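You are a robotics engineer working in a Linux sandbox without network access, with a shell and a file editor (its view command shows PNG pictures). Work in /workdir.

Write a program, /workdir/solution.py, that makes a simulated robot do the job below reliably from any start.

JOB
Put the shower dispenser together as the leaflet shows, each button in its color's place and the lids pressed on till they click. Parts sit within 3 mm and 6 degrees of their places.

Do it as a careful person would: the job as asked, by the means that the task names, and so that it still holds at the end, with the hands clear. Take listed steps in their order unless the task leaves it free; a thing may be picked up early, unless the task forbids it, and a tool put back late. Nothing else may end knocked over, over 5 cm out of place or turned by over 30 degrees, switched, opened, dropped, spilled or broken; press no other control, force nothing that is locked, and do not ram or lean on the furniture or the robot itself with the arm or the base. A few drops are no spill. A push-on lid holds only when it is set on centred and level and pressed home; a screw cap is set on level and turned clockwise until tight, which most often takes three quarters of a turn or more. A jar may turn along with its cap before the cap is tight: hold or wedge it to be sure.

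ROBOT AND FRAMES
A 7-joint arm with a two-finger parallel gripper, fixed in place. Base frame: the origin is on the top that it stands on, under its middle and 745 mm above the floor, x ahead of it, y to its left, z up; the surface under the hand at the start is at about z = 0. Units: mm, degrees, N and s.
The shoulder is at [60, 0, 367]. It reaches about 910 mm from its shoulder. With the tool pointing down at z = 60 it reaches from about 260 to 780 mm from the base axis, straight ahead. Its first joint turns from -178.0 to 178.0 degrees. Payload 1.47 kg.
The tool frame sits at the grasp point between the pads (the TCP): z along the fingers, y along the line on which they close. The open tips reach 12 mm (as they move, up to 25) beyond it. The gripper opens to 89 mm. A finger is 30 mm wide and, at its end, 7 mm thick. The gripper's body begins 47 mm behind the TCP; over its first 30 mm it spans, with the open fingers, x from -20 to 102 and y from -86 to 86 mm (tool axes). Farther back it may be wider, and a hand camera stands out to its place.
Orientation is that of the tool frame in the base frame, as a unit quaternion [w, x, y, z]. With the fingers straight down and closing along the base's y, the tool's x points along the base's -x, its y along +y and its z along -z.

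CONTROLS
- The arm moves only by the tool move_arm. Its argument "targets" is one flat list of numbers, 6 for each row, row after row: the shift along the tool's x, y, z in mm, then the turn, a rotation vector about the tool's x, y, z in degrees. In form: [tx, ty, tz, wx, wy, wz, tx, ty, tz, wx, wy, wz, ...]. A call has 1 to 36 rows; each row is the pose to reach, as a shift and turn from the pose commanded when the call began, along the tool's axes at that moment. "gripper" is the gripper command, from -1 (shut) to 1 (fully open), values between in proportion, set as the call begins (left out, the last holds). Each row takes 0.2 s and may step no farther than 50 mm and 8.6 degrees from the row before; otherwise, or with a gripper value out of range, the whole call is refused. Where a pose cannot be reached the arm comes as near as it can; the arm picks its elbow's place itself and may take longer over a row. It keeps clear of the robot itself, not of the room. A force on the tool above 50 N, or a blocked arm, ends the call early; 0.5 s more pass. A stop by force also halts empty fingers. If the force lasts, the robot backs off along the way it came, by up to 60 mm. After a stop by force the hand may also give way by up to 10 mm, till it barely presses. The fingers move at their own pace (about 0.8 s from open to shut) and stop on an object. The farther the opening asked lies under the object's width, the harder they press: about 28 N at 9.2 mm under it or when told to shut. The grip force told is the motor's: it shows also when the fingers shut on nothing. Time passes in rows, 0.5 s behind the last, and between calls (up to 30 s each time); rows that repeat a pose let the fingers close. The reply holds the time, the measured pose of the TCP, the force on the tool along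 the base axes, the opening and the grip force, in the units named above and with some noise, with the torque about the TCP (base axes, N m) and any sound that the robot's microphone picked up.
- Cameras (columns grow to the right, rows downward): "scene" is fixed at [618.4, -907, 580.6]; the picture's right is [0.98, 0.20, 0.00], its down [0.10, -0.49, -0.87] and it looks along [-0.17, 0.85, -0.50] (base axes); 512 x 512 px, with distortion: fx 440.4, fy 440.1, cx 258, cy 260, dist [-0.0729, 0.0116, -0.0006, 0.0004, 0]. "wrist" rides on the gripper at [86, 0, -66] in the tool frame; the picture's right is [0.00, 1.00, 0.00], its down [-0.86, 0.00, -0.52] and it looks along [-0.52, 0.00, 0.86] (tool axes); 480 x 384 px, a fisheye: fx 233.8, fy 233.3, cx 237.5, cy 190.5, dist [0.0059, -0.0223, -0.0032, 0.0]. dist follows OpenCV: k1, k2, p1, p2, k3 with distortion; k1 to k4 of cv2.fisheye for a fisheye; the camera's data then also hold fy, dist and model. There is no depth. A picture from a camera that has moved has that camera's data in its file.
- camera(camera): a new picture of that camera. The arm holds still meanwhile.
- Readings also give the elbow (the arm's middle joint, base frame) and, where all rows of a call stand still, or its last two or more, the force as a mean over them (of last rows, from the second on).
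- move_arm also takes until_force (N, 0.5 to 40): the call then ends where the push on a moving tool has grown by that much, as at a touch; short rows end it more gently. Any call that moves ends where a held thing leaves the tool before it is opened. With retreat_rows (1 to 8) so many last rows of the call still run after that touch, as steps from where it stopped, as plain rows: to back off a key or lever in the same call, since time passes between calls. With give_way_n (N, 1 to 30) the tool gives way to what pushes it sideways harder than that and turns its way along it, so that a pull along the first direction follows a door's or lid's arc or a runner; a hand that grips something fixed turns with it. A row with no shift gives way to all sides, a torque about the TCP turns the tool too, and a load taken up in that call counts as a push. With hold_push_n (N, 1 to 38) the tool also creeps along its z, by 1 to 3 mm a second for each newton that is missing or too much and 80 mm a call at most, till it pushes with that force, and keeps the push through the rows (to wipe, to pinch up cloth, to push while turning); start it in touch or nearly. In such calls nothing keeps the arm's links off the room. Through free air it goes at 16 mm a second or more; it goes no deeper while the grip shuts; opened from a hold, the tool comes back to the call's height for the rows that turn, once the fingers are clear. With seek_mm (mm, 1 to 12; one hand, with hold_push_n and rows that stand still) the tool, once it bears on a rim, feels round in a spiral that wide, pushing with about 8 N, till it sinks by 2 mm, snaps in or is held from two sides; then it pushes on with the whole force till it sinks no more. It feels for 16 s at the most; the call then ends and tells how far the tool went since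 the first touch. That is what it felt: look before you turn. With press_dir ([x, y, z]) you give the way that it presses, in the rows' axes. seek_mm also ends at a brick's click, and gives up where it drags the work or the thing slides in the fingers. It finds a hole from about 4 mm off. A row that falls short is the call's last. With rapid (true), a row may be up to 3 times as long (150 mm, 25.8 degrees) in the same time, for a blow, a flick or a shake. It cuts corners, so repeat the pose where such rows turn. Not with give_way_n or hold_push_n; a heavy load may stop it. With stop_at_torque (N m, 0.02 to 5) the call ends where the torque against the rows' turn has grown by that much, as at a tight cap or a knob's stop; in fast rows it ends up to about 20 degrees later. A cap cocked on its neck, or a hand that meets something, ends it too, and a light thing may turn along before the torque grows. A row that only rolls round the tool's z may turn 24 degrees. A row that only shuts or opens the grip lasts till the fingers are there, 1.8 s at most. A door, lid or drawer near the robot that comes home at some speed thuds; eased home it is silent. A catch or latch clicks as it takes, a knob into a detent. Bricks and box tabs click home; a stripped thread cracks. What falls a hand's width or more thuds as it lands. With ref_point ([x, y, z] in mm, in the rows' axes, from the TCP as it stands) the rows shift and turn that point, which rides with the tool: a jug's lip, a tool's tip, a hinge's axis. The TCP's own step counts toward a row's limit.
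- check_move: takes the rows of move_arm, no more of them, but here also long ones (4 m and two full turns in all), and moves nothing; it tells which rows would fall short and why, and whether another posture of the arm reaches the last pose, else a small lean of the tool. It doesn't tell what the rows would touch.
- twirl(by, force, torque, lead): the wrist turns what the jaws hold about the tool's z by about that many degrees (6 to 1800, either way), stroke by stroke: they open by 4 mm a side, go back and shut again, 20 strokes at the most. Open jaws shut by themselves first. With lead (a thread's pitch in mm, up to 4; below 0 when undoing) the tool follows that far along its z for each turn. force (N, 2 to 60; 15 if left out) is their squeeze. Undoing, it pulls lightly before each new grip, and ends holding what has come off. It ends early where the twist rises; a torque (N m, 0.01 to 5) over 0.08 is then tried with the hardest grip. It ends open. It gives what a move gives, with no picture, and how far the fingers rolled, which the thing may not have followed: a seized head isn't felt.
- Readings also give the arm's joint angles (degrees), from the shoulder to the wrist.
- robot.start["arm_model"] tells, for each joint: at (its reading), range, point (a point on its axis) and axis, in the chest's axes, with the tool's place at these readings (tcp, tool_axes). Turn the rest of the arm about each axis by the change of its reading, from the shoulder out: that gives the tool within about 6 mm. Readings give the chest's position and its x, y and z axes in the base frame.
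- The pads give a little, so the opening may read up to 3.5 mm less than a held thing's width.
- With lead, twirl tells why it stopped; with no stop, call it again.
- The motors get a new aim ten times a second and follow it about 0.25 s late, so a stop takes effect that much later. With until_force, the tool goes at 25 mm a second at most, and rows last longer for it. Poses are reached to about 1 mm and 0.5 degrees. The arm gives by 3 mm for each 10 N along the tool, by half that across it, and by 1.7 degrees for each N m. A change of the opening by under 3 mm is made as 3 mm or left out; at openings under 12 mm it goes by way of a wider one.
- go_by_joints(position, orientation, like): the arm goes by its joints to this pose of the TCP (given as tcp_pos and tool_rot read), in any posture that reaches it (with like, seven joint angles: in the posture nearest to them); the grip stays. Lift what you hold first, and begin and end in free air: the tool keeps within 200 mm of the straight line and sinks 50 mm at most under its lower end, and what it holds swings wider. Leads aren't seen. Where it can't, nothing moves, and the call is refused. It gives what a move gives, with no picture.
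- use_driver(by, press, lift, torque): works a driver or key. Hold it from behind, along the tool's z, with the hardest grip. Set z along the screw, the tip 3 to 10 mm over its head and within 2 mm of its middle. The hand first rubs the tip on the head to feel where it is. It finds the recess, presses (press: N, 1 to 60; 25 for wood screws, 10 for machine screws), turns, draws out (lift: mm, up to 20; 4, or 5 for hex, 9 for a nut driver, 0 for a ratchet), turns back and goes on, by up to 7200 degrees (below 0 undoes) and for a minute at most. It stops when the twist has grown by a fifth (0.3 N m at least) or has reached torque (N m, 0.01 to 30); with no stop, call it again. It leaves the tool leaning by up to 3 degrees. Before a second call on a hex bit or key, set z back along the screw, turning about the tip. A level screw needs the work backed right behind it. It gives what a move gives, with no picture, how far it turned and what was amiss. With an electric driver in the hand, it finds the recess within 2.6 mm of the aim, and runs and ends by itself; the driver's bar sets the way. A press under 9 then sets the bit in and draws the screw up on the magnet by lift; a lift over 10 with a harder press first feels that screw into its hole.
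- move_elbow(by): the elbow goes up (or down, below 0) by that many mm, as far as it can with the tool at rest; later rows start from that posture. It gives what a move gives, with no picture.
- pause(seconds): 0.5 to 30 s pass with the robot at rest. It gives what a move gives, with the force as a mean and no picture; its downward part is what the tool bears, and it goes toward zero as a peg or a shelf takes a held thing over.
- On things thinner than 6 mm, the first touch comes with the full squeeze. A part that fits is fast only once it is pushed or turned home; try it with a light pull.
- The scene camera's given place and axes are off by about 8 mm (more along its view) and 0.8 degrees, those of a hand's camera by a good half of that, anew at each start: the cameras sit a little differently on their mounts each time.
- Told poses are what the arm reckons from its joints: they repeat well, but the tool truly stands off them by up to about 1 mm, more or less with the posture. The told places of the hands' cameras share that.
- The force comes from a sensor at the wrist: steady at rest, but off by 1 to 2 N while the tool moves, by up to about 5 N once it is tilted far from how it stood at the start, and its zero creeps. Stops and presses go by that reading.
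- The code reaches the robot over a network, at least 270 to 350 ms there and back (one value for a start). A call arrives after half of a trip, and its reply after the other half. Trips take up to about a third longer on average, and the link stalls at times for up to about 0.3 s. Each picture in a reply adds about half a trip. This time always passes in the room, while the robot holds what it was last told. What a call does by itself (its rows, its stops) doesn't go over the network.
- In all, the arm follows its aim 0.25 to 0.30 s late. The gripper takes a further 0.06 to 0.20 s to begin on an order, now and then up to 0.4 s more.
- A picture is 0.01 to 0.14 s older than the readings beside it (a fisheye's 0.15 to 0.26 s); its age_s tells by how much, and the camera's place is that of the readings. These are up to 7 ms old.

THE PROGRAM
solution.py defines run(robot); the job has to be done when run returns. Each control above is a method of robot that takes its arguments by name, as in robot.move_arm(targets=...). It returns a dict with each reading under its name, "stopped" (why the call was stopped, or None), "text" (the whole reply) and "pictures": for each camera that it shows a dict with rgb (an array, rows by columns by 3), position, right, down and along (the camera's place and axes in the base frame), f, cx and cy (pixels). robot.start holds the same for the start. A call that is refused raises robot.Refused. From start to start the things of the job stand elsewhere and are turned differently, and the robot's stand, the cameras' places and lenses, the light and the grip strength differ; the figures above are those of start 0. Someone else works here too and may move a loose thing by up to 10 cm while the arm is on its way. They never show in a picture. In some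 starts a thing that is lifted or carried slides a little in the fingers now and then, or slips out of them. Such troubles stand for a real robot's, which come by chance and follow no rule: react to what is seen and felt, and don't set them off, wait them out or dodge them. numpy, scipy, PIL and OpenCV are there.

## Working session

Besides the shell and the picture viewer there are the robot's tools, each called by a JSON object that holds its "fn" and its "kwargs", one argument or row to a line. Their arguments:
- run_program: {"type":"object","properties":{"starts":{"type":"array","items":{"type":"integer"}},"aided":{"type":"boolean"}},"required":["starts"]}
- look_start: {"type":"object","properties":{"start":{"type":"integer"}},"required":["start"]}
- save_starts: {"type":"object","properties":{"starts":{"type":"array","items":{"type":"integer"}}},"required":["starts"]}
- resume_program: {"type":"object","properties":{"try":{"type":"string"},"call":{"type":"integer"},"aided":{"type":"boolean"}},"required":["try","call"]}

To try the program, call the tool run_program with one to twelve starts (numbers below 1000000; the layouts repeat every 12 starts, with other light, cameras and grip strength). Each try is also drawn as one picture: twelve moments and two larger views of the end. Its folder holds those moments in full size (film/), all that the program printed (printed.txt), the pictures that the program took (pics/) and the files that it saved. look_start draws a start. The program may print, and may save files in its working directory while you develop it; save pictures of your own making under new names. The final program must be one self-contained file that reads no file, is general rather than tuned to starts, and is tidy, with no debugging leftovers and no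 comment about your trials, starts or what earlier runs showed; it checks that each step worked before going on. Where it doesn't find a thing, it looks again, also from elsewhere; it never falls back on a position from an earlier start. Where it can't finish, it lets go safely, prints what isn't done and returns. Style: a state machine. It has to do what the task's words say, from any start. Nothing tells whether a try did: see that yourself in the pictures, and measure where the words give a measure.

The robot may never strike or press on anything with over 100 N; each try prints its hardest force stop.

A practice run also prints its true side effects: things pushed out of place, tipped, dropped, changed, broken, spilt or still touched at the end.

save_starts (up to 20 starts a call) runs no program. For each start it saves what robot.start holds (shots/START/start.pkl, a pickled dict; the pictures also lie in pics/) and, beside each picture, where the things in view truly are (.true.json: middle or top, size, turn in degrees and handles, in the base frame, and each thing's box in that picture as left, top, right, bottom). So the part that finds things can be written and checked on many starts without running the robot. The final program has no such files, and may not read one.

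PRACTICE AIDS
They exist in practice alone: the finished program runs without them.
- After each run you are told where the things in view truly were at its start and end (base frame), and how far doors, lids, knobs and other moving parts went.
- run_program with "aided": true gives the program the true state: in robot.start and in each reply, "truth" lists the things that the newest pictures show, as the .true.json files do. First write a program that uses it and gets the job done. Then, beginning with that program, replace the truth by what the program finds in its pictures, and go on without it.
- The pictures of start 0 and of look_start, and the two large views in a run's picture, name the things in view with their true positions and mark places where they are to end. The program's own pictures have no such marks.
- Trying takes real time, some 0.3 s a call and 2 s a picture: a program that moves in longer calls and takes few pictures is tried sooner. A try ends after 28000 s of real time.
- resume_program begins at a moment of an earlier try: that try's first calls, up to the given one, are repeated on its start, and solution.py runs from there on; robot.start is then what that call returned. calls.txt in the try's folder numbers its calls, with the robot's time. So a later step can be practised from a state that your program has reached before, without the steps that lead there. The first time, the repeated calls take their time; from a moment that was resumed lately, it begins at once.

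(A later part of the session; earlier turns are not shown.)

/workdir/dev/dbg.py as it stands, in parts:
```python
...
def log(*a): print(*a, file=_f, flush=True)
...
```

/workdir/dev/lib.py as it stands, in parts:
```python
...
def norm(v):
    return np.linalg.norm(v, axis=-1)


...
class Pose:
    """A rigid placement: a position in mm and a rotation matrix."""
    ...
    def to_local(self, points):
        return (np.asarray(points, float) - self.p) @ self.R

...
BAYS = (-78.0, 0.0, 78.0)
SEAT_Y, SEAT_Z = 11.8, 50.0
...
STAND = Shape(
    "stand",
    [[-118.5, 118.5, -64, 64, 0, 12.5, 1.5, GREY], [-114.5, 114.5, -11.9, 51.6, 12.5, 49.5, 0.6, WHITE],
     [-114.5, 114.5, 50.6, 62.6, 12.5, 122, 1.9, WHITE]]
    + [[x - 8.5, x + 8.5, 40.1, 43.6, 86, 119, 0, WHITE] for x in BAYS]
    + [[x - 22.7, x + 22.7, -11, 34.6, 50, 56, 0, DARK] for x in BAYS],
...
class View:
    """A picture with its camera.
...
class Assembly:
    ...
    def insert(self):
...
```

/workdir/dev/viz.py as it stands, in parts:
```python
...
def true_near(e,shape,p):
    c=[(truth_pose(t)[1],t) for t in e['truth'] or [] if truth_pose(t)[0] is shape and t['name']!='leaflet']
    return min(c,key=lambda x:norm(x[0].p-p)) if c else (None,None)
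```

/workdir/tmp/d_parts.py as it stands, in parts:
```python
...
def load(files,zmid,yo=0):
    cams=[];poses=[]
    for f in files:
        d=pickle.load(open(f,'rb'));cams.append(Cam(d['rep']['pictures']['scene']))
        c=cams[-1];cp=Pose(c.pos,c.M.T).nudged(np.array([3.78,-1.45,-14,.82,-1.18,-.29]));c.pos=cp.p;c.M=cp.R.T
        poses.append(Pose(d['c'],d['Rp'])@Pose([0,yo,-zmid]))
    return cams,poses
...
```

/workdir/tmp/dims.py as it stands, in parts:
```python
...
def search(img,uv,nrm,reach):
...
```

```bash
cd /workdir && cat src/k_job.py; cat dev/dbg.py
```

```text
# ---------------------------------------------------------------- the job

IN_HAND = np.array([1.2, 0.3, 1.2, 0.5, 2.0, 0.3])
# Ways in which a part may have slid between the pads.
SLIDES = np.vstack([grid([0], [0], [2.5, 5, 7.5, 10, 13], [0], [0], [0]),
                    grid([-4, 0, 4], [0], [0, 4, 8, -4], [0], [-10, 0, 10], [0])])
# Offsets on the stand at which a part is tried, one after another, until it goes in.
SEARCH = [(0, 0), (0, 1.6), (0, -1.6), (-2, 0), (2, 0), (0, -3.2), (0, 3.2)]


class Assembly:
    """The state machine: each state does one step, checks it, and returns the next state."""

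    MAX_STATES, MAX_SETBACKS_IN_A_ROW = 400, 8

    def __init__(self, robot):
        self.robot, self.arm, self.scene = robot, Arm(robot), Scene()
        self.focus, self.visited = EVERYWHERE, []
        self.part = self.grasp = self.way = self.seat = self.target = self.exit = None

    def run(self):
        state, setbacks, progress = self.begin, 0, 0
        for _ in range(self.MAX_STATES):
            try:
                state = state()
            except (Setback, self.robot.Refused) as setback:
                print(f"Setback: {setback}.")
                filled = sum(seat.filled for seat in self.scene.seats)
                setbacks, progress = 1 if filled > progress else setbacks + 1, max(filled, progress)
                self.focus = getattr(setback, "focus", None) or self.focus
                state = self.recover if setbacks < self.MAX_SETBACKS_IN_A_ROW else None
            if not state:
                break
        self.withdraw()
        left = [str(seat) for seat in self.scene.seats if not seat.filled or seat.shape is LID and not seat.clicked]
        print(f"Not done: {', '.join(left)}." if left else "The dispenser is put together.")

    # Getting about

    def travel(self, goals, obstacles, opening=0.0):
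        """Takes the hand to one of some postures, with a load low over the table if it can; False if there is no way."""
        arm, table, refused = self.arm, self.scene.table, []
        for careful, (goal, _) in itertools.product((True, False) if arm.load else (False,), goals):
            ends = np.array([arm.pose.p, tool_at(goal).p])

            def allowed(q):
                tcp = link_frames(q)[-1][0]
                safe = (tcp[:, 2] < ends[:, 2].max() + 130) & (table.inset(tcp) > min(table.inset(ends).min() - 10, 80))
                return np.all([safe | (not careful)] + [np.abs(q - bad).max(1) > 10 for bad in refused], 0)

            for _ in range(3):
                path = obstacles.joint_path(arm.joints, goal, max(arm.opening, opening), arm.load, allowed)
                if not path:
                    break
                failed = arm.follow(path)
                if failed is None:
                    return True
                refused.append(failed)
        return False

    def look_from(self, tools, showing=None):
        """A picture from the first of some tool poses that the arm can get to and that shows some points, or None."""
        scene = self.scene
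        obstacles = scene.obstacles(floor=CARRY_HEIGHT)
        for tool in tools:
            if showing is not None and any(
                    sight_blocked(pose.to_local(showing), pose.to_local((tool @ WRIST_CAMERA).p), boxes, 3.0).mean() > 0.15
                    for pose, boxes in scene.fixtures() + scene.others(self.part)):
                continue
            if obstacles.tool_clearance([tool], self.arm.opening) > 15:
                goals = [goal for goal in obstacles.reach(tool) if goal[1] < 8]
                if self.travel(goals[:3], obstacles):
                    return self.arm.look()
        return None

    def overview(self, least_area):
        """Adds the overview that shows most that is new, if it shows enough."""
        poses = self.scene.table.survey_poses(*self.focus, self.scene.fixtures())
        view = self.look_from(tool for area, tool in poses if area > least_area
                              and all(norm(tool.p - place) > 90 for place in self.visited))
        if view:
            self.visited.append(view.tool.p)
            self.scene.add(view)
        return view

    @staticmethod
    def aimed_at(point, heading, distance, lean=0.0):
        """The tool pose from which the camera looks straight at a point."""
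        R = tool_axes(heading, lean)
        return Pose(point - R @ (WRIST_CAMERA.p + distance * WRIST_CAMERA.R[:, 2]), R)

    def stand_views(self, turn_by, distance, point=(0, 10, 60)):
        stand = self.scene.stand
        return [self.aimed_at(stand.to_world(point), stand.yaw + 90 + turn_by + aside, distance + more, lean)
                for more in (0, 60) for aside, lean in itertools.product((0, 20, -20), (0, -20))]

    def release(self, opening):
        self.arm.load = None
        self.arm.set_opening(opening)
        self.back_out()

    def back_out(self):
        """Draws the hand straight out to the height it came in from."""
        if self.exit:
            (out, height), self.exit = self.exit, None
            self.arm.move(self.arm.pose.shifted(out * (height - self.arm.pose.p[2])))

    def withdraw(self):
        """Sets down what is still held and leaves the hand clear."""
        arm = self.arm
        try:
            self.back_out()
            if arm.load:
                try:
                    self.put_aside()()
                except Setback:
                    pass
            if arm.load:
                arm.move(arm.pose.shifted(-arm.pose.p[2] * Z), step=8, until_force=4)
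                arm.load = None
                arm.set_opening(self.grasp.width + 12)
            arm.move(arm.pose.shifted(max(290 - arm.pose.p[2], 0) * Z))
        except (Setback, self.robot.Refused) as setback:
            print(f"Setback: {setback}.")

    # States that look

    def begin(self):
        pictures, arm = self.robot.start["pictures"], self.arm
        self.scene.table.add(View(pictures["scene"]), self.scene.fixtures())
        self.scene.add(View(pictures["wrist"], arm.opening))
        arm.move(arm.pose.shifted(max(360 - arm.pose.p[2], 0) * Z), opening=Arm.WIDE)
        return self.survey

    def survey(self):
        scene = self.scene
        while self.overview(40000 if self.focus is EVERYWHERE else 8000):
            pass
        if not scene.unmoved(LEAFLET, scene.leaflet, 0.2) and not scene.find_leaflet():
            raise Setback("the leaflet was not found", EVERYWHERE)
        if not scene.unmoved(STAND, scene.stand, 0.4) and not scene.find_stand(calibrate=not self.arm.mount.any()):
            raise Setback("the stand was not found", EVERYWHERE)
        if not self.arm.mount.any():
            return self.calibrate
        return self.inspect if norm(scene.stand.p - self.focus[0]) < self.focus[1] + 60 else self.find_parts

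    def calibrate(self):
        """Finds how the camera sits on the hand, from pictures of the stand from all sides."""
        scene = self.scene
        facing = wrap(np.degrees(np.arctan2(*(scene.stand.p - SHOULDER)[1::-1])) - scene.stand.yaw - 90)
        turns = sorted((0, 90, 180, 270), key=lambda turn_by: (turn_by - facing) % 360)
        views = [view for turn_by in turns if (view := self.look_from(self.stand_views(turn_by, 230)))]
        for view in views:
            view.set_mount(scene.views[0].mount)
        if len(views) < 2:
            raise Setback("the stand could not be seen from close by", EVERYWHERE)
        stand, solids = scene.stand, [(BASE, MOUNT)]
        for reaches in (WIDE_REACHES, WIDE_REACHES, (3, 2, 1.5, 1.5)):
            stand = fit(STAND, stand, views + scene.views, solids, reaches=reaches, calibrate=True)
        if agreement(STAND, stand, views, solids)[0] < 0.45:
            raise Setback("the stand is not where it was seen", EVERYWHERE)
        self.arm.mount, scene.stand = views[0].mount, stand
        scene.views += views
        scene.redraw(self.arm.mount)
        scene.leaflet = fit(LEAFLET, scene.leaflet, scene.views, solids + [(stand, STAND.bulk)])
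        return self.find_parts

    def find_parts(self):
        scene = self.scene
        if not any(seat.hue is not None for seat in scene.seats) and not scene.read_leaflet(scene.views):
            plan = scene.leaflet.to_world([PLAN_BARS[1], 0, 45])
            view = self.look_from(self.aimed_at(plan, scene.easel.yaw + 90 + aside, distance)
                                  for distance in (300, 380) for aside in (0, 30, -30))
            if not (view and scene.read_leaflet([view])):
                raise Setback("the leaflet could not be read", EVERYWHERE)
        scene.find_parts(*self.focus)
        if scene.missing() and self.focus is not EVERYWHERE:
            self.focus = EVERYWHERE
            return self.survey
        while scene.missing() and self.overview(1500):
            scene.find_parts(*self.focus)
        self.focus = None
        return self.choose

    def inspect(self):
        """Looks the stand over from three sides."""
        scene = self.scene
        views = [view for turn_by in (-50, 0, 50) if (view := self.look_from(self.stand_views(turn_by, 230, (0, -10, 100))))]
        if len(views) < 2:
            raise Setback("the stand could not be seen from close by", EVERYWHERE)
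        scene.refit_stand(views)
        scene.review(views)
        if self.focus:
            return self.find_parts
        if scene.step():
            raise Setback("a part has left its place", around(scene.stand.p))
        return None

    def examine(self):
        """Makes sure from two sides which way round the chosen part lies."""
        scene, part = self.scene, self.part
        middle, level = part.pose.to_world(part.shape.middle), max(part.pose.R.T[:2], key=lambda axis: norm(axis[:2]))
        views = []
        for side in np.degrees(np.arctan2(level[1], level[0])) + [0, 90]:
            headings = sorted([side, side + 180], key=lambda heading: -tool_axes(heading)[:, 0] @ self.arm.pose.R[:, 0])
            tools = [self.aimed_at(middle, heading + aside, distance, lean) for aside in (0, 25, -25)
                     for distance, lean in ((250, 5), (310, 5), (260, -12)) for heading in headings]
            views += filter(None, [self.look_from(tools, part.pose.to_world(part.shape.corners))])
        if views:
            found = recognise(part.spot, views, scene.fixtures() + scene.others(part), [part.shape])
            if not found:
                raise Setback(f"the {part.shape.name} is not where it was seen", around(part.spot))
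            part.pose, part.hue = found.pose, found.hue
        part.examined = True
        return self.choose

    # States that work

    def choose(self):
        """Picks the next part of the leaflet's current step, and how to take it."""
        scene = self.scene
        for seat in scene.seats:
            if seat.shape is LID and seat.filled and not seat.clicked:
                self.seat = seat
                return self.press
        step = scene.step()
        if step is None:
            return self.inspect
        parts = [part for part in scene.loose if part.shape is step]
        for part in sorted(parts, key=lambda part: (not part.seat, part is not self.part, norm(part.spot - scene.stand.p))):
            if not part.examined:
                self.part = part
                return self.examine
            planner = Planner(scene, part, margin=1.5)
            for _, grasp, way, seat in planner.plans(scene.seats_for(part))[:6]:
                if self.travel(way.goals[:4], planner.travel, way.opening):
                    self.part, self.grasp, self.way, self.seat = part, grasp, way, seat
                    return self.pick
        raise Setback(f"no {step.name} was found within reach", EVERYWHERE)

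    def locate(self, views):
        """Brings the chosen part's pose up to date from close pictures."""
        scene, part = self.scene, self.part
        solids = scene.screens() if part.seat else scene.fixtures() + scene.others(part)
        pose = fit(part.shape, part.pose, views, solids, *((ASTRAY / 2, part.pose) if part.seat else ()))
        if agreement(part.shape, pose, views[-1:], solids)[0] < 0.4:
            raise Setback(f"the {part.shape.name} is not where it was seen", around(part.spot))
        part.pose = pose

    def pick(self):
        arm, scene, part, grasp, way = self.arm, self.scene, self.part, self.grasp, self.way
        arm.move(way.hover, opening=way.opening, settle=3)
        views = [arm.look()]
        self.locate(views)
        scene.failed.append(way.tool)
        if not arm.can_run(arm.rows(part.pose @ grasp.tool, 15.0)):
            raise Setback(f"the arm cannot get down to the {part.shape.name} this way")
        self.exit, out = way.exit, way.exit[0] * (part.shape.depth + 14)
        arm.reach((part.pose @ grasp.tool).shifted(out))
        views.append(arm.look())
        self.locate(views)
        tool = part.pose @ grasp.tool
        arm.move(tool.shifted(out * 0.8), settle=0)
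        arm.move(tool, step=5, until_force=7)
        if arm.pose.gap(tool)[0] > 2.5:
            raise Setback(f"the fingers met something on their way to the {part.shape.name}", around(part.spot))
        arm.set_opening(0)
        if not -4 < arm.opening - grasp.width < 2:
            arm.set_opening(way.opening)
            raise Setback(f"the fingers did not close on the {part.shape.name}", around(part.spot))
        arm.load, arm.grip_width = grasp.load, arm.opening
        scene.failed.pop()
        scene.loose.remove(part)
        if part.seat and part.shape is BUTTON and part.pose.R[2, 2] < 0.98:
            return self.straighten
        part.seat = None
        self.back_out()
        return self.carry

    def straighten(self):
        """Swings a held button that has pulled its pump forward back up, and the pump with it."""
        arm, stand, seat = self.arm, self.scene.stand, self.part.seat
        self.seat, self.part.seat = seat, None
        local = stand.inv() @ arm.pose @ arm.load[1]
        angle = np.degrees(np.arctan2(local.R[2, 1], local.R[1, 1]))
        rest = seat.tipped(angle).twist_to(local)
        for share in np.linspace(1, 0, 7)[1:]:
            if arm.move(stand @ seat.tipped(angle * share).nudged(rest * share) @ self.grasp.tool, step=2, until_force=12):
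                break
        self.exit = Z, arm.pose.p[2] + seat.hover - seat.local.p[2]
        self.release(self.way.opening)
        return self.verify

    def check_load(self, view):
        """Finds in a picture how the held part sits in the fingers, and returns that grasp; None if it is unclear."""
        (shape, held), solids = self.grasp.load, self.scene.screens()
        pads = view.tool @ Pose((0, 0, 12))

        def trial(slide):
            start = pads.nudged(slide) @ pads.inv() @ view.tool @ held
            pose = fit(shape, start, [view], solids, spread=IN_HAND, frame=pads, reaches=(3, 2, 1.5))
            share, count = agreement(shape, pose, [view], solids)
            return share, count, Grasp(shape, pose.inv() @ view.tool, self.grasp.width)

        share, count, grasp = trial(np.zeros(6))
        if count < 25:
            grasp = self.grasp
        else:
            slid_share, _, slid = max(map(trial, SLIDES), key=lambda result: result[0])
            if max(share, slid_share - 0.1) < 0.3:
                return None
            if slid_share > share + 0.1:
                self.grasp = grasp = slid
        self.arm.load = grasp.load
        return grasp

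    def carry(self):
        """Takes the held part over its seat, if this grasp serves for that."""
        grasp = self.check_load(self.arm.look())
        planner = Planner(self.scene, self.part, margin=0.0)
        seating = grasp and self.seat and planner.seating(grasp, self.seat)
        if seating and self.travel(seating[1].goals, planner.travel):
            self.target, self.way = seating
            return self.insert
        return self.put_aside

    def put_aside(self):
        """Takes the held part over a clearing, turned so that it can be taken up in a better grasp."""
        arm, scene, part = self.arm, self.scene, self.part
        grasp = Grasp(part.shape, arm.load[1].inv(), self.grasp.width)
        planner = Planner(scene, part, margin=1.5)
        for seats in (scene.seats_for(part), []):
            staging = planner.staging(grasp, seats)
            if staging and self.travel(staging[2].goals, planner.travel):
                _, self.target, self.way = staging
                return self.set_down
        raise Setback(f"there is no way to put the {part.shape.name} anywhere")

    def set_down(self):
        arm, way = self.arm, self.way
        self.check_load(arm.look())
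        tool = self.target @ arm.load[1].inv()
        self.scene.failed.append(way.tool)
        if not arm.can_run(arm.rows(tool, 15.0)):
            raise Setback(f"the arm cannot set the {self.part.shape.name} down this way")
        self.scene.failed.pop()
        self.exit = way.exit
        arm.reach(tool.shifted(way.exit[0] * 15))
        arm.move(tool.shifted(-3 * Z), step=2, until_force=4)
        self.part.pose = Pose((arm.pose @ arm.load[1]).p * [1, 1, 0] + self.target.p * Z, self.target.R)
        self.scene.loose.append(self.part)
        self.release(way.opening)
        return self.recover if self.focus else self.choose

    def sight_seat(self, local):
        """Takes a picture and returns where a place on the stand is and the tool pose that puts the held part there."""
        scene, view = self.scene, self.arm.look()
        grasp = self.check_load(view)
        if not grasp:
            raise Setback(f"it is unclear how the {self.part.shape.name} sits in the fingers")
        solids = [(BASE, MOUNT), *scene.built(), (view.tool @ grasp.load[1], grasp.shape.bulk)]
        stand = fit(STAND, scene.stand, [view], solids, spread=np.array([2, 2, 0.4, 0.1, 0.1, 0.6]))
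        if agreement(STAND, stand, [view], solids)[0] < 0.35:
            raise Setback("the stand is not where it was seen", around(scene.stand.p))
        return stand @ local, stand @ local @ grasp.tool

    def lower(self, bottom):
        """Lowers the held part in short steps, yielding to side forces, until it bears, clicks or is low enough."""
        arm, seat = self.arm, self.seat
        rest, push = arm.force, np.zeros(3)
        for _ in range(45):
            height = arm.pose.p[2] - bottom
            if arm.clicked or height < seat.stop + 0.5 or push[2] > (seat.press if height < 4 else min(seat.press, 8)):
                break
            side = push * [1, 1, 0]
            excess = norm(side) - 0.8 - 0.3 * push[2]
            sliding = 6 < height < seat.entry - 5 and push[2] < 1
            down = min(4.0 if sliding else 1.5, height - seat.stop)
            arm.shift(unit(side) * (excess > 0) * min(0.3 + 0.15 * excess, 0.8) - down * Z)
            push = arm.force - rest
        return arm.pose.p[2] - bottom

    def insert(self):
        arm, scene, seat = self.arm, self.scene, self.seat
        local = scene.stand.inv() @ self.target
        above = self.sight_seat(local)[1].shifted((seat.entry + 12) * Z)
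        scene.failed.append(self.way.tool)
        if not arm.can_run(arm.rows(above.shifted(-(seat.entry + 12) * Z), 15.0)):
            raise Setback(f"the arm cannot get down to the place of the {seat} this way")
        self.exit, arm.clicked = self.way.exit, False
        for offset in SEARCH:
            arm.reach(above)
            target = self.sight_seat(local)[0]
            for _ in range(2):
                arm.shift(target.to_world([0, 0, seat.entry + 3]) + scene.stand.R @ [*offset, 0] - (arm.pose @ arm.load[1]).p)
            short = self.lower(arm.pose.p[2] - (arm.pose @ arm.load[1]).p[2] + target.p[2])
            if arm.clicked or short < 3:
                break
            arm.shift((seat.entry + 5 - short) * Z)
        else:
            self.part.examined = False
            raise Setback(f"the {seat} stopped {short:.0f} mm short of its seat")
        scene.failed.pop()
        seat.clicked = arm.clicked
        arm.shift(max(arm.force[2] - 1.5, 0) * 0.3 * Z)
        self.release(self.way.opening)
        return self.verify

    def verify(self):
        """Checks that the part sits in its place."""
        if self.scene.seated(self.seat, [self.arm.look()]) < 0.45:
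            raise Setback(f"the {self.seat} does not show in its place", around(self.scene.stand.p))
        self.seat.filled = True
        return self.choose

    def press(self):
        """Presses a lid that has not clicked yet home with the shut fingertips."""
        arm, scene, seat = self.arm, self.scene, self.seat
        top = (scene.stand @ seat.local).to_world([0, 0, 21]) + finger_reach(0) * Z
        obstacles = scene.obstacles(floor=CARRY_HEIGHT)
        arm.set_opening(0)
        tools = [Pose(top + 30 * Z, tool_axes(scene.stand.yaw + turn_by)) for turn_by in (90, 0, 180, 270)]
        if not any(self.travel(obstacles.reach(tool), obstacles) for tool in tools):
            raise Setback(f"there is no way to the {seat}")
        arm.clicked = False
        arm.reach(Pose(top + 12 * Z, arm.pose.R))
        arm.move(Pose(top - 15 * Z, arm.pose.R), step=1, until_force=35)
        arm.move(Pose(top + 12 * Z, arm.pose.R))
        arm.move(Pose(top - 5 * Z, arm.pose.R), step=1, until_force=3)
        seat.clicked = arm.clicked or abs(arm.pose.p[2] - top[2]) < 2
        arm.move(Pose(top + 60 * Z, arm.pose.R), opening=Arm.WIDE)
        if not seat.clicked:
            raise Setback(f"the {seat} did not click", around(scene.stand.p))
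        return self.verify

    def recover(self):
        """Draws the hand out, frees it, and has the table looked at again where the setback asks for that."""
        arm, scene = self.arm, self.scene
        self.back_out()
        if arm.load:
            return self.put_aside
        if not self.focus:
            return self.choose
        arm.set_opening(Arm.WIDE)
        self.visited, scene.views = [], []
        scene.table.forget()
        scene.add(arm.look())
        return self.survey


def run(robot):
    Assembly(robot).run()


# ======== development only
import pickle as _pk, time as _time, traceback as _tb
np.set_printoptions(precision=1, suppress=True, linewidth=170)
LOG = []; _f = open('log.txt', 'w')
def log(*a): print(*a, file=_f, flush=True)
CAP = [1800]; STATES = {}
class Capped(Exception): pass
class Spy:
    def __init__(self, robot): self.r = robot; self.start = robot.start; self.Refused = robot.Refused; self.t = 0; self.n = 0; self.truth = robot.start.get('truth')
    def __getattr__(self, name):
        fn = getattr(self.r, name)
        def call(**kw):
            self.n += 1
            if self.t > CAP[0]: raise Capped()
            try: r = fn(**kw)
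            except self.Refused as e:
                self.n -= 1; log(f'   #{self.n} {name} REFUSED {e}', np.array(kw.get('like', []))); raise
            self.t = r.get('time_s', self.t); self.last = r
            if name == 'camera': self.truth = r.get('truth'); self.pic = r['pictures'][kw['camera']]
            elif name == 'check_move': log(f'   #{self.n} check', r['text'][:150]) if 'short' in r['text'] else None
            else:
                extra = {k: v for k, v in kw.items() if k not in ('targets', 'position', 'orientation', 'like')}
                snd = [l for l in r.get('text', '').split('\n') if any(w in l for w in ('heard',))]
                log(f"   #{self.n} {self.t:.0f}s {name} {extra or ''} -> {np.array(r['tcp_pos'])} F{np.array(r['ft_force'])} w{r['width']}", (r['stopped'] or '')[:40], *snd)
            return r
        return call
def _wrap(cls, name, after=None):
    fn = getattr(cls, name)
    def w(self, *a, **k):
        if after is None: log(f'{name} t={self.robot.t:.0f}', self.part.shape.name if self.part else '', self.seat or '')
        r = fn(self, *a, **k)
        if after: after(self, a, r)
        return r
    setattr(cls, name, w)
for _n in 'survey calibrate find_parts choose pick carry set_down insert verify recover put_aside press inspect withdraw examine straighten'.split():
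    if hasattr(Assembly, _n): _wrap(Assembly, _n)
def _P(p): return None if p is None else (p.p, p.R)
JOB = None
def _look(self, a, view):
    import sys
    f = sys._getframe(2); chain = []
    while f and len(chain) < 12: chain.append(f.f_code.co_name); f = f.f_back
    j = JOB; sc = j.scene
    LOG.append(dict(n=self.robot.n, pic=self.robot.pic, truth=self.robot.truth, opening=self.opening, mount=self.mount, where=[c for c in chain if c != 'w'][:2],
        load=self.load and (self.load[0].name, _P(self.load[1])), part=j.part and (j.part.shape.name, _P(j.part.pose)), stand=_P(sc.stand), leaflet=_P(sc.leaflet),
        loose=[(p.shape.name, _P(p.pose)) for p in sc.loose], filled=[s.filled for s in sc.seats], seat=j.seat and sc.seats.index(j.seat)))
    log(f'   #{self.robot.n} look {len(LOG) - 1}', LOG[-1]['where'])
_wrap(Arm, 'look', _look)
_agreement = agreement
def agreement(shape, pose, views, solids=()):
    import sys
    r = _agreement(shape, pose, views, solids); who = sys._getframe(1).f_code.co_name
    if who not in ('recognise', 'find_stray') and not (who == 'trial' and sys._getframe(1).f_locals['slide'].any()): log(f'     {who} {shape.name} agree {r[0]:.2f}/{r[1]} at {pose.p} rot {turn_vector(rot(2, -pose.yaw) @ pose.R)[:2]} yaw {pose.yaw:.1f}')
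    return r
_wrap(Assembly, 'check_load', lambda s, a, r: log('     held', bool(r), 'SLID' * (r is s.grasp), s.arm.load[1].p, turn_vector(s.arm.load[1].R.T @ tool_axes(90).T)))
_wrap(Scene, 'find_parts', lambda s, a, r: log('     parts', [(p.shape.name, *p.spot[:2].round().astype(int).tolist(), round(p.pose.yaw), *([p.pose.R[2].round().tolist()] if p.pose.R[2, 2] < .9 else [])) for p in s.loose], 'missing', len(s.missing())))
_wrap(Scene, 'review', lambda s, a, r: log('     review', ''.join('x' if t.filled else '.' for t in s.seats), [(str(p.seat), *(s.stand @ p.seat.local).twist_to(p.pose).round(1).tolist()) for p in s.loose if p.seat]))
_choose = Assembly.choose
def _ch(self):
    sc = self.scene; t = sc.table
    STATES[self.robot.n] = dict(mount=self.arm.mount, stand=_P(sc.stand), leaflet=_P(sc.leaflet), frame=_P(t.frame), half=t.half, wood=np.packbits(t.wood), open=np.packbits(t.open),
        seats=[(s.filled, s.clicked, s.hue) for s in sc.seats], loose=[(p.shape.name, _P(p.pose), p.hue, p.examined, p.seat and sc.seats.index(p.seat)) for p in sc.loose])
    log(f'   state {self.robot.n}')
    return _choose(self)
Assembly.choose = _ch
def restore(job, run, n):
    d = _pk.load(open(f'/workdir/runs/{run}/states.pkl', 'rb'))[n]; sc = job.scene; t = sc.table; job.robot.n = n
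    job.arm.mount, sc.stand, sc.leaflet, t.frame, t.half = d['mount'], Pose(*d['stand']), Pose(*d['leaflet']), Pose(*d['frame']), d['half']
    t.wood, t.open = (np.unpackbits(d[k])[:len(t.points)].astype(bool) for k in ('wood', 'open'))
    for s, v in zip(sc.seats, d['seats']): s.filled, s.clicked, s.hue = v
    for name, p, h, e, k in d['loose']:
        part = Part({s.name: s for s in KIT}[name], Pose(*p), None if k is None else sc.seats[k]); part.hue, part.examined = h, e; sc.loose.append(part)
    job.focus = None; job.begin = job.choose
_init = Setback.__init__
def _si(self, reason, *a, **k): log('SETBACK', reason); _init(self, reason, *a, **k)
Setback.__init__ = _si
def run(robot):
    global JOB
    JOB = Assembly(Spy(robot))
    if 'tweak' in globals(): tweak(JOB)
    try: JOB.run()
    except Capped: print('CAPPED')
    except Exception: log(_tb.format_exc()); print(_tb.format_exc()[-900:])
    finally:
        _pk.dump(STATES, open('states.pkl', 'wb')); _pk.dump(LOG, open('log.pkl', 'wb')); log('mount', np.round(JOB.arm.mount, 2).tolist())
```

```bash
cd /workdir && cat dev/rep.py dev/tr.py dev/ins.py dev/x3.py; grep -n -A32 "^insert.*button" runs/026_start22/log.txt | tail -42 | cut -c1-170
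```

```text
import re,sys,glob
for f in sorted(sum([glob.glob(f'/workdir/runs/{a}*/log.txt') for a in sys.argv[1:]],[])):
    L=open(f).read().split('\n'); out=[]; st=''; n=0
    for i,l in enumerate(L):
        if l and l[0]!=' ' and not l.startswith('SETB'): st=l.split()[0]
        if l.startswith('insert'): n=0
        if st=='insert' and 'sight_seat stand' in l: n+=1
        if st=='verify' and 'seated' in l: w=l.split(); out.append(f"{w[1][0]}{float(w[3].split('/')[0])*100:.0f}"+('' if n==2 else f'x{n-1}'))
        if 'SLID' in l and (not out or out[-1][0]!='S'): out.append(f'S@{i}')
        if l.startswith(('straighten','press','set_down')): out.append(f'{l.split()[0]}@{i}')
        if l.startswith('SETBACK'): out.append(f"[{l[8:].replace('the ','')[:34]}@{i}]")
        if l.startswith('     review'): out.append(f'<{l[12:90].strip()}>')
        if 'Traceback' in l: out.append(f'CRASH@{i}')
    print(f[14:-8],' '.join(out))
import sys; sys.path.insert(0,'/workdir/dev')
from viz import *
np.set_printoptions(precision=1)
L=pickle.load(open(f'/workdir/runs/{sys.argv[1]}/log.pkl','rb')); last=None
for i,e in list(enumerate(L))[int(sys.argv[2]):int(sys.argv[3])]:
    S=Pose(*e['stand']); S=true_near(e,STAND,S.p)[0] or S
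    ts=[(t['name'][:3] if 'cham' not in t['name'] else t['name'][-3:],*S.to_local(t['centre']).round(1).tolist()) for t in e['truth'] if t['name'] not in('leaflet','dispenser stand') and np.abs(S.to_local(t['centre'])[:2]).max()<130 and t['centre'][2]>22 and any(w in t['name'] for w in sys.argv[4:])]
    print(i,e['n'],e['where'][0][:6],' '.join(f'{n}({x},{y},{z:.0f})' for n,x,y,z in ts))
import re,sys,numpy as np
run=sys.argv[1]; a,b=int(sys.argv[2]),int(sys.argv[3]); W=int(sys.argv[4]) if len(sys.argv)>4 else 400
lines=open(f'/workdir/runs/{run}/log.txt').read().split('\n')[a:b]
S=np.eye(3); buf=[]; p0=None; on=False
num=lambda s:np.array([float(x) for x in s.split()])
def flush():
    global buf
    if buf: print('    ',' '.join(buf)[:W]); buf=[]
for l in lines:
    m=re.search(r'sight_seat stand agree (\S+) at \[(.*?)\].*yaw (\S+)',l)
    if m: flush(); yaw=np.radians(float(m[3])); S=np.array([[np.cos(yaw),-np.sin(yaw),0],[np.sin(yaw),np.cos(yaw),0],[0,0,1]]); O=num(m[2]); p0=None; on=True; print('  stand',m[1],m[2]); continue
    if l and not l.startswith(' '): flush(); on=False; print(l[:110])
    if 'held' in l or 'seated' in l: flush(); print(' ',l.strip()[:90])
    m=re.search(r'#(\d+) \d+s move_arm (\{.*\})? -> \[(.*?)\] F\[(.*?)\] w(\S+) (.*)',l)
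    if m and on:
        p,F=num(m[3]),num(m[4])
        if p0 is None: p0=p; F0=F; buf.append(f'#{m[1]}')
        d=S.T@(p-O); f=S.T@(F-F0)
        if np.abs(f).max()>1.2 or m[6].strip() or len(buf)==3: buf.append(f'({d[0]:.1f},{d[1]:.1f},{d[2]:.1f} F{f[0]:.0f},{f[1]:.0f},{f[2]:.0f}{m[6].strip()[:30]})')
        else: buf.append(f'{d[2]:.0f}')
flush()


def tweak(job):
    rng = np.random.default_rng(); CAP[0] = 1300
    verify, insert = job.verify, job.insert
    def ins():
        if job.seat.shape is BUTTON:
            dy, job.seat.stop = rng.choice([-1.2, 0, 1.2]), rng.choice([1.0, -0.5, -2.0])
            SEARCH[0] = (0, dy); log(f'TRIAL dy {dy} stop {job.seat.stop}')
        return insert()
    def ver():
        seat = job.seat
        try: nxt = verify()
        finally:
            if seat.shape is BUTTON:
                ts = [t for t in job.robot.truth if 'button' in t['name'] or t['name'] == 'pump']
                log('RESULT', [(t['name'][:3], *job.scene.stand.to_local(t['centre']).round(1).tolist()) for t in ts if abs(job.scene.stand.to_local(t['centre'])[0] - seat.local.p[0]) < 15 and t['centre'][2] > 35])
        if seat.shape is BUTTON:
            seat.filled = False; job.part = Part(BUTTON, job.scene.stand @ seat.local, seat); job.scene.loose.append(job.part)
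        return nxt
    job.verify, job.insert = ver, ins
    job.MAX_SETBACKS_IN_A_ROW = 14
390-   #266 505s move_arm  -> [207.6 213.2  89.2] F[ 0.7 -0.3 -0.2] w44.0 
391-   #267 507s move_arm  -> [207.5 212.3  88.2] F[ 0.3 -2.1  3.8] w44.0 
392-   #268 508s move_arm  -> [207.1 212.6  88.5] F[ 1.3 -2.4  1.2] w44.0 
393-   #269 510s move_arm {'gripper': 0.34983127109111356} -> [207.8 213.4  87.6] F[ 0.6  0.1 -0.7] w60.0 
394-   #270 512s move_arm  -> [207.3 213.5 165.9] F[ 0.6  0.  -0.9] w60.0 
395-verify t=512 button left button
396-   #271 look 54 ['verify', 'run']
397-     seated button agree 0.90/85 at [207.4 209.1  56.7] rot [1.  0.1] yaw 1.6
--
474:insert t=620 button right button
475-   #325 look 63 ['sight_seat', 'insert']
476-     trial button agree 0.92/42 at [363.8 212.4 136.1] rot [2. 0.] yaw 1.7
477-     trial button agree 0.92/42 at [363.8 212.4 136.1] rot [2. 0.] yaw 1.7
478-     held True  [-3.7 -0.  31.8] [-14.9  -0.    0. ]
479-     sight_seat stand agree 0.78/127 at [285.2 246.2   1. ] rot [ 0.5 -0. ] yaw 1.5
480-   #327 623s move_arm  -> [364.  216.7 123.7] F[ 0.6  0.  -0.6] w44.0 
481-   #328 look 64 ['sight_seat', 'insert']
482-     trial button agree 0.92/42 at [364.2 212.2  91.9] rot [ 1.  -0.2] yaw 1.4
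483-     trial button agree 0.92/42 at [364.2 212.2  91.9] rot [ 1.  -0.2] yaw 1.4
484-     held True  [-3.6 -0.  31.6] [-15.4   0.    0. ]
485-     sight_seat stand agree 0.77/88 at [284.7 246.    0.8] rot [ 0.5 -0. ] yaw 1.8
486-   #329 626s move_arm  -> [363.  217.8 114.3] F[ 0.7 -0.2 -0.7] w44.0 
487-   #330 627s move_arm  -> [364.  217.3 114.3] F[ 0.7 -0.1 -0.6] w44.0 
488-   #331 629s move_arm  -> [363.9 217.2 113.3] F[ 0.6 -0.2 -0.5] w44.0 
489-   #332 630s move_arm  -> [364.  217.1 112. ] F[ 0.8  0.1 -0.5] w44.0 
490-   #333 632s move_arm  -> [364.  217.  109.9] F[ 0.6  0.  -0.6] w44.0 
491-   #334 633s move_arm  -> [364.  217.2 108.4] F[ 0.5 -0.2 -0.6] w44.0 
492-   #335 635s move_arm  -> [363.9 217.1 107.1] F[ 0.5 -0.1 -0.7] w44.0 
493-   #336 636s move_arm  -> [364.3 217.1 105.7] F[ 0.6 -0.1 -0.8] w44.0 
494-   #337 638s move_arm  -> [364.3 217.3 101.2] F[ 0.7 -0.1 -0.6] w44.0 
495-   #338 639s move_arm  -> [364.1 217.4  97.8] F[ 0.6 -0.2 -0.7] w44.0 
496-   #339 641s move_arm  -> [364.2 217.2  93.4] F[ 0.5 -0.3 -0.6] w44.0 
497-   #340 642s move_arm  -> [364.3 217.2  91.9] F[ 0.6 -0.2 -0.6] w44.0 
498-   #341 644s move_arm  -> [364.3 217.2  90.7] F[ 0.6  0.1 -0.6] w44.0 
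499-   #342 645s move_arm  -> [364.4 217.   88.7] F[ 0.6 -0.7  0.4] w44.0 
500-   #343 647s move_arm  -> [364.3 217.   88.7] F[ 0.6 -0.6  0.3] w44.0 
501-   #344 649s move_arm  -> [364.3 216.9  88.4] F[ 0.  -1.3  2.2] w44.0 
502-   #345 650s move_arm  -> [364.3 216.9  88.4] F[ 0.  -1.3  2.3] w44.0 
503-   #346 652s move_arm {'gripper': 0.34983127109111356} -> [364.3 216.9  88.3] F[ 0.6  0.  -0.3] w60.0 
504-   #347 654s move_arm  -> [363.7 217.3 166.9] F[ 0.6  0.1 -0.6] w60.0 
505-verify t=654 button right button
506-   #348 look 65 ['verify', 'run']
```

```bash
cd /workdir && cat dev/viz.py | head -50; cat > dev/bt.py <<'E'
import sys,re,glob; sys.path.insert(0,'/workdir/dev')
from viz import *
num=lambda s:np.array([float(x) for x in s.split()])
for f in sorted(sum([glob.glob(f'/workdir/runs/{a}*/log.txt') for a in sys.argv[1:]],[])):
    try: L=pickle.load(open(f[:-3]+'pkl','rb'))
    except Exception: continue
    lines=open(f).read().split('\n'); on=False; out=[]
    for i,l in enumerate(lines):
        if l.startswith('insert') and 'button' in l: on=True; mv=[]; look=None; rel=None; continue
        if not on: continue
        m=re.search(r'look (\d+) \[\'(\w+)',l)
        if m and m[2]=='sight_seat': look=int(m[1]); mv=[]
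        if m and m[2]=='verify':
            e=L[look]; v=L[int(m[1])]; view=View(e['pic'],e['opening'],e['mount'])
            S=Pose(*e['stand']); T=true_near(e,STAND,S.p)[0] or S
            cs=[np.array(t['centre']) for t in e['truth'] if 'button' in t['name']]
            c=min(cs,key=lambda c:norm(c-view.tool.p)); p,F=rel
            at=T.to_local(c+p-view.tool.p); k=e['seat']%3
            fin=[T.to_local(t['centre']) for t in v['truth'] if 'button' in t['name']]; fin=min(fin,key=lambda q:norm(q-at)) if fin else at*np.nan
            o=np.array([BAYS[k],SEAT_Y-46.7,71.6])
            share=[x for x in lines[i:i+3] if 'seated' in x]
            print(f[14:-8],'rel',(at-o).round(1),'Fz %.1f max %.1f'%(F[2]-mv[0][1][2],max(x[1][2] for x in mv)-mv[0][1][2]),'fin',(fin-o).round(1),share[0].split()[3] if share else '')
            on=False
        if l.startswith('SETB'): on=False
        m=re.search(r'move_arm (\{.*\})? -> \[(.*?)\] F\[(.*?)\]',l)
        if m:
            if m[1] and 'gripper' in m[1] and mv: rel=mv[-1]
            elif rel is None: mv.append((num(m[2]),num(m[3])))
E
export OMP_NUM_THREADS=1; python dev/bt.py 025 026
```

```text
import sys; sys.path.insert(0,'/workdir/dev')
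from lib import *
import pickle, json, time, glob
np.set_printoptions(precision=2,suppress=True,linewidth=170)
def draw(view,shape,pose,solids=(),size=400,pad=20,text=None):
    m=Marks(view,shape,pose,2.0,solids); uv=view.project(pose.to_world(m.points))
    cs=view.project(pose.to_world(shape.corners)); cs=np.clip(cs,0,view.size)
    c=(cs.min(0)+cs.max(0))/2;k=size/(np.ptp(cs,axis=0).max()+pad);A=np.array([[k,0,size/2-k*c[0]],[0,k,size/2-k*c[1]]])
    im=cv2.warpAffine(view.rgb[:,:,::-1].copy(),A,(size,size),flags=cv2.INTER_CUBIC)
    for p,a in zip(uv*k+A[:,2],m.agreement): cv2.circle(im,(int(p[0]*16),int(p[1]*16)),18,(0,220,0) if a>.5 else (0,0,255),-1,cv2.LINE_AA,4)
    if text: cv2.putText(im,text,(4,16),0,0.5,(0,255,255),1,cv2.LINE_AA)
    return im
def mont(ims,f='tmp/a.png',n=4):
    ims=list(ims)
    while len(ims)%n: ims.append(ims[0]*0)
    cv2.imwrite(f,np.vstack([np.hstack(ims[i:i+n]) for i in range(0,len(ims),n)]))
KINDS={'dispenser stand':(STAND,0),'pump':(PUMP,14),'soap chamber':(CHAMBER,-5),'chamber lid':(LID,0)}
def truth_pose(t):
    shape,dy=KINDS.get(t['name'],(BUTTON,0))
    return shape,Pose.flat(*t['centre'][:2],t['yaw'])@Pose((0,dy,0))
def truth(s):
    out={}
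    for f in sum([glob.glob(f'/workdir/shots/{k}/pics/*.true.json') for k in range(s%12,32,12)],[]):
        for t in json.load(open(f))['things']: out[(t['name'],*t['centre'])]=t
    return list(out.values())
SHAPES={k.name:k for k in (STAND,PUMP,BUTTON,CHAMBER,LID)}
def load_log(run):
    L=pickle.load(open(f'/workdir/runs/{run}/log.pkl','rb'))
    for e in L: e['view']=View(e['pic'],e['opening'],e['mount'])
    return L
def true_near(e,shape,p):
    c=[(truth_pose(t)[1],t) for t in e['truth'] or [] if truth_pose(t)[0] is shape and t['name']!='leaflet']
    return min(c,key=lambda x:norm(x[0].p-p)) if c else (None,None)
025_start12 rel [-1.2 -1.  -0.8] Fz 0.6 max 0.9 fin [-0.7 -1.2 -0.6] 0.79/85
025_start12 rel [-1.  -2.5 -1.3] Fz 1.3 max 1.3 fin [-0.7  0.3  1.4] 0.88/85
025_start12 rel [-0.1 -0.3 -0.6] Fz 3.0 max 7.2 fin [-0.7  0.3  0.4] 0.83/85
025_start12 rel [-0.8 -1.4 -1. ] Fz 0.6 max 0.8 fin [-0.7  0.3  1.4] 0.89/85
025_start12 rel [-0.1 -1.  -1.1] Fz 2.9 max 2.9 fin [-0.7 -1.2 -0.6] 0.82/85
025_start12 rel [-0.3 -1.1  1.1] Fz -0.1 max 0.1 fin [-0.7 -1.2  0.4] 0.86/85
025_start12 rel [-0.3 -0.5  2.1] Fz -0.1 max 0.1 fin [-0.7 -1.2  0.4] 0.83/85
025_start12 rel [-0.5 -1.3  2. ] Fz 0.2 max 0.3 fin [-0.7 -1.2  0.4] 0.77/85
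025_start12 rel [-0.8 -1.  -0.8] Fz 0.5 max 4.5 fin [-0.7 -1.2 -0.6] 0.85/85
025_start12 rel [-0.7 -1.8  0.5] Fz 0.1 max 0.1 fin [-0.7 -1.2  0.4] 0.83/85
025_start12 rel [-0.6 -2.  -1.4] Fz 2.4 max 2.5 fin [-0.7  0.3  1.4] 0.86/85
025_start12 rel [-0.6 -2.7  2.4] Fz 0.1 max 0.1 fin [-1.4 -0.5  0.4] 0.84/85
025_start12 rel [-0.9 -1.2  0.9] Fz 0.5 max 0.5 fin [-0.7 -1.2  0.4] 0.88/85
025_start12 rel [-1.  -1.1  0.3] Fz 0.2 max 0.4 fin [-0.7 -1.2  0.4] 0.83/85
025_start12 rel [-0.9 -0.  -0.2] Fz 3.4 max 4.1 fin [-0.7  0.3  0.4] 0.88/85
025_start12 rel [-0.7 -2.6  3.8] Fz 0.6 max 5.9 fin [-1.4 -0.5  0.4] 0.78/85
025_start12 rel [-0.8 -1.6  2.1] Fz 0.2 max 0.5 fin [-0.7 -1.2  0.4] 0.84/85
025_start12 rel [-1.  -1.1 -1. ] Fz 0.3 max 0.4 fin [-1.4 -0.5 -0.6] 0.84/85
025_start14 rel [ 0.3 -1.7 -0.8] Fz 0.8 max 0.8 fin [-0.2  0.7  1.4] 0.92/85
025_start14 rel [ 0.3 -0.8 -0.2] Fz 0.4 max 2.5 fin [ 0.7 -0.4  0.4] 0.89/85
025_start14 rel [ 0.8 -2.2  0.7] Fz 0.1 max 0.1 fin [ 0.6 -1.4  0.4] 0.86/85
025_start14 rel [ 0.5 -1.3  2.4] Fz 0.1 max 5.0 fin [-0.3 -0.3  0.4] 0.84/85
025_start14 rel [0.6 0.3 2.1] Fz 0.0 max 2.1 fin [  0.1  -5.4 -21.6] 0.18/85
025_start14 rel [ 0.3 -2.7  3.6] Fz 2.7 max 3.9 fin [-0.3 -0.3  0.4] 0.89/85
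025_start14 rel [-0.6 -1.  -0.4] Fz 0.4 max 0.5 fin [-0.3 -0.3  1.4] 0.90/85
025_start14 rel [-0.1 -1.7  3.4] Fz 0.0 max 0.1 fin [-0.5 -2.3 -1.6] 0.54/85
025_start14 rel [-0.3 -3.1  3. ] Fz 1.6 max 1.8 fin [ -1.   -6.3 -22.6] 0.32/85
025_start14 rel [-0.2 -0.7  0.3] Fz 0.4 max 0.5 fin [-0.2  0.7  1.4] 0.94/85
025_start14 rel [-0.2 -1.3 -0.6] Fz 0.1 max 0.2 fin [-0.3 -0.3 -0.6] 0.83/85
025_start14 rel [ 0.8 -0.8 -0.2] Fz 0.3 max 0.4 fin [ 0.7 -0.4  0.4] 0.90/85
025_start14 rel [ 0.2 -1.4 -0.3] Fz 0.2 max 4.4 fin [-0.2  0.7  1.4] 0.91/85
025_start15 rel [ 0.2 -2.3 -0.6] Fz 0.2 max 0.3 fin [ 1.  -0.3  1.4] 0.94/71
025_start15 rel [ 0.4 -1.7 -1.2] Fz 0.2 max 0.4 fin [0.1 0.2 1.4] 0.81/85
025_start15 rel [ 0.6 -0.8 -0.1] Fz 1.2 max 1.2 fin [ 1.  -0.3 -0.6] 0.82/85
025_start15 rel [ 0.4 -1.6  1.8] Fz 0.4 max 0.4 fin [ 0.4 -1.2  0.4] 0.77/85
025_start15 rel [-0.1 -0.9 -0.2] Fz 0.0 max 0.1 fin [ 0.4 -1.2  1.4] 0.82/85
025_start15 rel [-0.5 -0.2 -0. ] Fz 1.6 max 3.3 fin [0.1 0.2 1.4] 0.80/85
025_start15 rel [ 0.8 -0.9  0.3] Fz 2.0 max 2.0 fin [0.1 0.2 1.4] 0.80/85
025_start15 rel [-0.3 -2.5 -0.8] Fz 3.5 max 5.2 fin [0.1 0.2 1.4] 0.83/85
025_start15 rel [0.2 0.1 1.3] Fz 1.9 max 2.0 fin [0.1 0.2 1.4] 0.86/85
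025_start15 rel [ 1.  -2.5 -0.8] Fz 0.9 max 5.3 fin [ 1.  -0.3  1.4] 0.83/85
025_start15 rel [ 0.  -0.2  1.4] Fz 2.8 max 6.0 fin [0.1 0.2 0.4] 0.80/85
025_start15 rel [ 0.1 -0.1  0.5] Fz 3.3 max 4.8 fin [0.1 0.2 1.4] 0.80/85
025_start15 rel [ 0.1 -0.9  0.1] Fz 0.7 max 2.0 fin [0.1 0.2 0.4] 0.78/85
025_start17 rel [ 0.4 -2.5  0.6] Fz 0.2 max 0.3 fin [ 0.3 -1.4  0.4] 0.90/85
025_start17 rel [ 0.4 -3.5 -0.9] Fz 1.7 max 1.8 fin [ 0.3 -0.4  1.4] 0.86/85
025_start17 rel [-2.4 -2.8  1. ] Fz 0.5 max 4.7 fin [-1.7 -1.5  0.4] 0.89/85
025_start17 rel [-0.5 -1.6  0.3] Fz 0.8 max 0.8 fin [-0.7 -0.4  1.4] 0.87/85
025_start17 rel [-0.3 -1.2  0.9] Fz -0.2 max 0.0 fin [ 0.3 -0.4  1.4] 0.86/85
025_start17 rel [-0.  -3.  -1.2] Fz 1.9 max 1.9 fin [ 0.3 -1.4  1.4] 0.87/85
025_start17 rel [-0.5 -3.3 -1.6] Fz 2.2 max 2.2 fin [ -0.5  -7.4 -23.6] 0.11/85
025_start17 rel [ 0.4 -1.4  0.6] Fz -0.1 max 0.0 fin [ 0.3 -1.4  0.4] 0.86/85
025_start17 rel [-0.3 -2.1 -0.1] Fz 0.5 max 0.5 fin [ 0.3 -1.4  0.4] 0.85/85
025_start17 rel [-0.2 -1.5  0.3] Fz 1.9 max 2.6 fin [ 0.3 -0.4  1.4] 0.86/85
025_start17 rel [-0.4 -2.3  0.3] Fz 0.4 max 0.4 fin [ 0.3 -1.4  0.4] 0.91/85
025_start17 rel [ 0.7 -2.2 -0.8] Fz 0.4 max 0.4 fin [ 0.3 -0.4  1.4] 0.87/85
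025_start17 rel [-0.1 -1.1  0.4] Fz 0.1 max 0.4 fin [ 0.3 -1.4  0.4] 0.89/85
025_start17 rel [ 0.1 -2.5 -1. ] Fz 1.7 max 1.7 fin [ 0.3 -1.4 -0.6] 0.86/85
025_start17 rel [ 0.  -3.5 -1.7] Fz 3.0 max 3.0 fin [ 0.3 -2.4 -1.6] 0.75/85
025_start17 rel [ 0.5 -2.9 -1.4] Fz 0.4 max 0.6 fin [ 0.3 -1.4  1.4] 0.88/85
025_start17 rel [-0.2 -1.8  0.6] Fz 0.2 max 0.2 fin [ 0.3 -1.4  0.4] 0.90/85
025_start18 rel [-0.9 -1.6 -0.7] Fz 2.6 max 2.6 fin [-0.9 -1.1 -0.6] 0.79/57
025_start18 rel [-0.4 -2.   0.1] Fz 0.9 max 1.0 fin [-0.9 -1.1  0.4] 0.89/75
025_start18 rel [-1.2 -2.1 -0.4] Fz 1.0 max 1.0 fin [ 0.1 -1.2  0.4] 0.87/75
025_start18 rel [-0.5 -2.8 -0.2] Fz 0.2 max 0.4 fin [ 0.2 -0.2  1.4] 0.90/71
025_start18 rel [ 0.7 -1.5 -0.4] Fz 1.9 max 1.9 fin [ 0.1 -1.2 -0.6] 0.81/71
025_start18 rel [-0.3 -0.9 -0.3] Fz 2.6 max 6.9 fin [ 0.2 -0.2  0.4] 0.87/71
025_start18 rel [-0.5 -1.6 -0.6] Fz 1.4 max 1.4 fin [ 0.1 -1.2 -0.6] 0.82/71
025_start18 rel [-0.4 -0.7  0.7] Fz 0.3 max 0.7 fin [-0.8 -0.1  1.4] 0.91/71
025_start18 rel [-0.6 -1.   0.7] Fz 0.4 max 0.4 fin [-0.8 -0.1  0.4] 0.90/71
025_start18 rel [-1.  -1.4  0.2] Fz 1.2 max 1.2 fin [-0.9 -1.1  0.4] 0.86/72
025_start18 rel [-0.5  0.1  1.4] Fz 0.4 max 0.7 fin [ 0.2 -0.2  0.4] 0.91/71
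025_start18 rel [ 0.1 -2.3 -0.9] Fz 0.7 max 3.2 fin [ 0.2 -0.2  1.4] 0.87/71
025_start18 rel [-1.  -1.9 -0.5] Fz 1.1 max 1.1 fin [-0.9 -1.1  0.4] 0.91/71
025_start18 rel [-0.1 -1.7 -0.9] Fz 1.1 max 1.1 fin [ 0.2 -0.2  0.4] 0.89/71
025_start18 rel [-0.2 -1.3 -0.2] Fz 1.9 max 3.5 fin [ 0.1 -1.2 -0.6] 0.86/71
025_start18 rel [-0.6 -1.7  0.2] Fz -0.2 max 0.0 fin [-0.9 -1.1  0.4] 0.89/71
025_start19 rel [-0.7 -1.4 -1.4] Fz 1.9 max 1.9 fin [  0.2  -5.3 -21.6] 0.37/85
025_start19 rel [-0.6  0.4 -0.2] Fz 2.6 max 2.6 fin [-0.3 -0.3  0.4] 0.70/85
025_start19 rel [-0.2  0.4  1.5] Fz 0.3 max 3.4 fin [-0.3 -0.3  0.4] 0.79/85
025_start19 rel [-0.3  0.3 -0.3] Fz 3.7 max 3.8 fin [-0.3 -0.3  0.4] 0.83/85
025_start19 rel [-0.4  0.3  0. ] Fz 2.8 max 3.5 fin [-0.3 -0.3 -0.6] 0.79/85
025_start19 rel [-0.2 -0.7 -0.4] Fz 0.0 max 0.3 fin [-0.3 -0.3  0.4] 0.77/85
025_start19 rel [-0.5 -1.  -0.2] Fz 1.9 max 1.9 fin [-0.3 -0.3  1.4] 0.72/85
025_start19 rel [-0.6  0.5 -1. ] Fz 3.0 max 8.4 fin [-0.3 -0.3 -0.6] 0.77/85
025_start19 rel [-0.5 -0.1 -0.4] Fz 1.6 max 1.6 fin [-0.3 -0.3 -0.6] 0.83/85
025_start19 rel [-0.   0.   0.3] Fz 0.3 max 5.5 fin [-0.4  0.7  1.4] 0.73/85
025_start19 rel [-0.7 -0.7  0.9] Fz -0.1 max 0.3 fin [-0.3 -0.3  0.4] 0.78/85
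025_start19 rel [-0.5 -0.9 -0.8] Fz 3.2 max 4.3 fin [-0.3 -0.3 -0.6] 0.81/57
025_start19 rel [-0.2 -1.7  0.4] Fz 2.6 max 2.7 fin [-0.3 -0.3  1.4] 0.81/85
025_start19 rel [-1.2 -1.2  1.1] Fz -0.2 max 0.2 fin [-0.2 -1.3  0.4] 0.76/85
026_start12 rel [-1.   0.   0.9] Fz 0.3 max 0.3 fin [-0.7  0.3  1.4] 0.89/85
026_start12 rel [-0.2 -1.3  2.9] Fz 3.6 max 3.6 fin [-0.9 -1.2 -0.6] 0.85/85
026_start12 rel [-0.7 -1.1  0.3] Fz 0.4 max 0.4 fin [-1.2 -0.5  0.4] 0.91/85
026_start13 rel [-0.1 -1.  -0.7] Fz 1.6 max 1.6 fin [0.3 0.8 1.4] 0.82/85
026_start13 rel [-1.5  0.5  0.1] Fz 1.5 max 4.6 fin [-0.9 -0.   1.4] 0.95/85
026_start13 rel [ 0.5 -1.7 -1. ] Fz 2.0 max 4.2 fin [1.2 0.8 1.4] 0.94/72
026_start16 rel [ 0.9 -1.6 -1.4] Fz 0.5 max 2.2 fin [  0.   -6.1 -22.6] 0.02/85
026_start16 rel [-1.1 -1.9  0. ] Fz 0.6 max 0.6 fin [-1.2 -0.5  0.4] 0.96/85
026_start16 rel [ 0.5 -2.3 -1. ] Fz 2.1 max 2.1 fin [ -0.2  -6.1 -21.6] 0.05/85
026_start20 rel [ 0.6 -0.4 -0.2] Fz 2.5 max 2.5 fin [-0.9 -0.   0.4] 0.91/85
026_start20 rel [ 0.4 -0.6 -1.8] Fz 1.6 max 1.6 fin [ 0.2 -1.2 -0.6] 0.93/85
026_start20 rel [-0.8 -0.2 -0.1] Fz 0.6 max 0.6 fin [-0.8 -0.1  1.4] 0.88/57
026_start21 rel [ 0.3 -0.1 -0.1] Fz 0.6 max 0.6 fin [ 0.6 -0.2  0.4] 0.84/85
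026_start21 rel [ 0.  -8.5 -2.3] Fz 0.1 max 0.3 fin [  0.2  -7.7 -44.6] 0.23/57
026_start21 rel [-1.3 -0.8  0.1] Fz 0.3 max 0.5 fin [-0.7 -0.7  0.4] 0.94/85
026_start22 rel [-0.6 -0.1  0.1] Fz 2.5 max 2.5 fin [-1.2 -0.1  0.4] 0.87/85
026_start22 rel [-0.   0.5 -0.2] Fz 2.2 max 4.8 fin [-0.2  0.6 -0.6] 0.90/85
026_start22 rel [ 1.1 -1.5 -0.6] Fz 3.0 max 3.0 fin [ 0.8 -1.9 -0.6] 0.51/85
```

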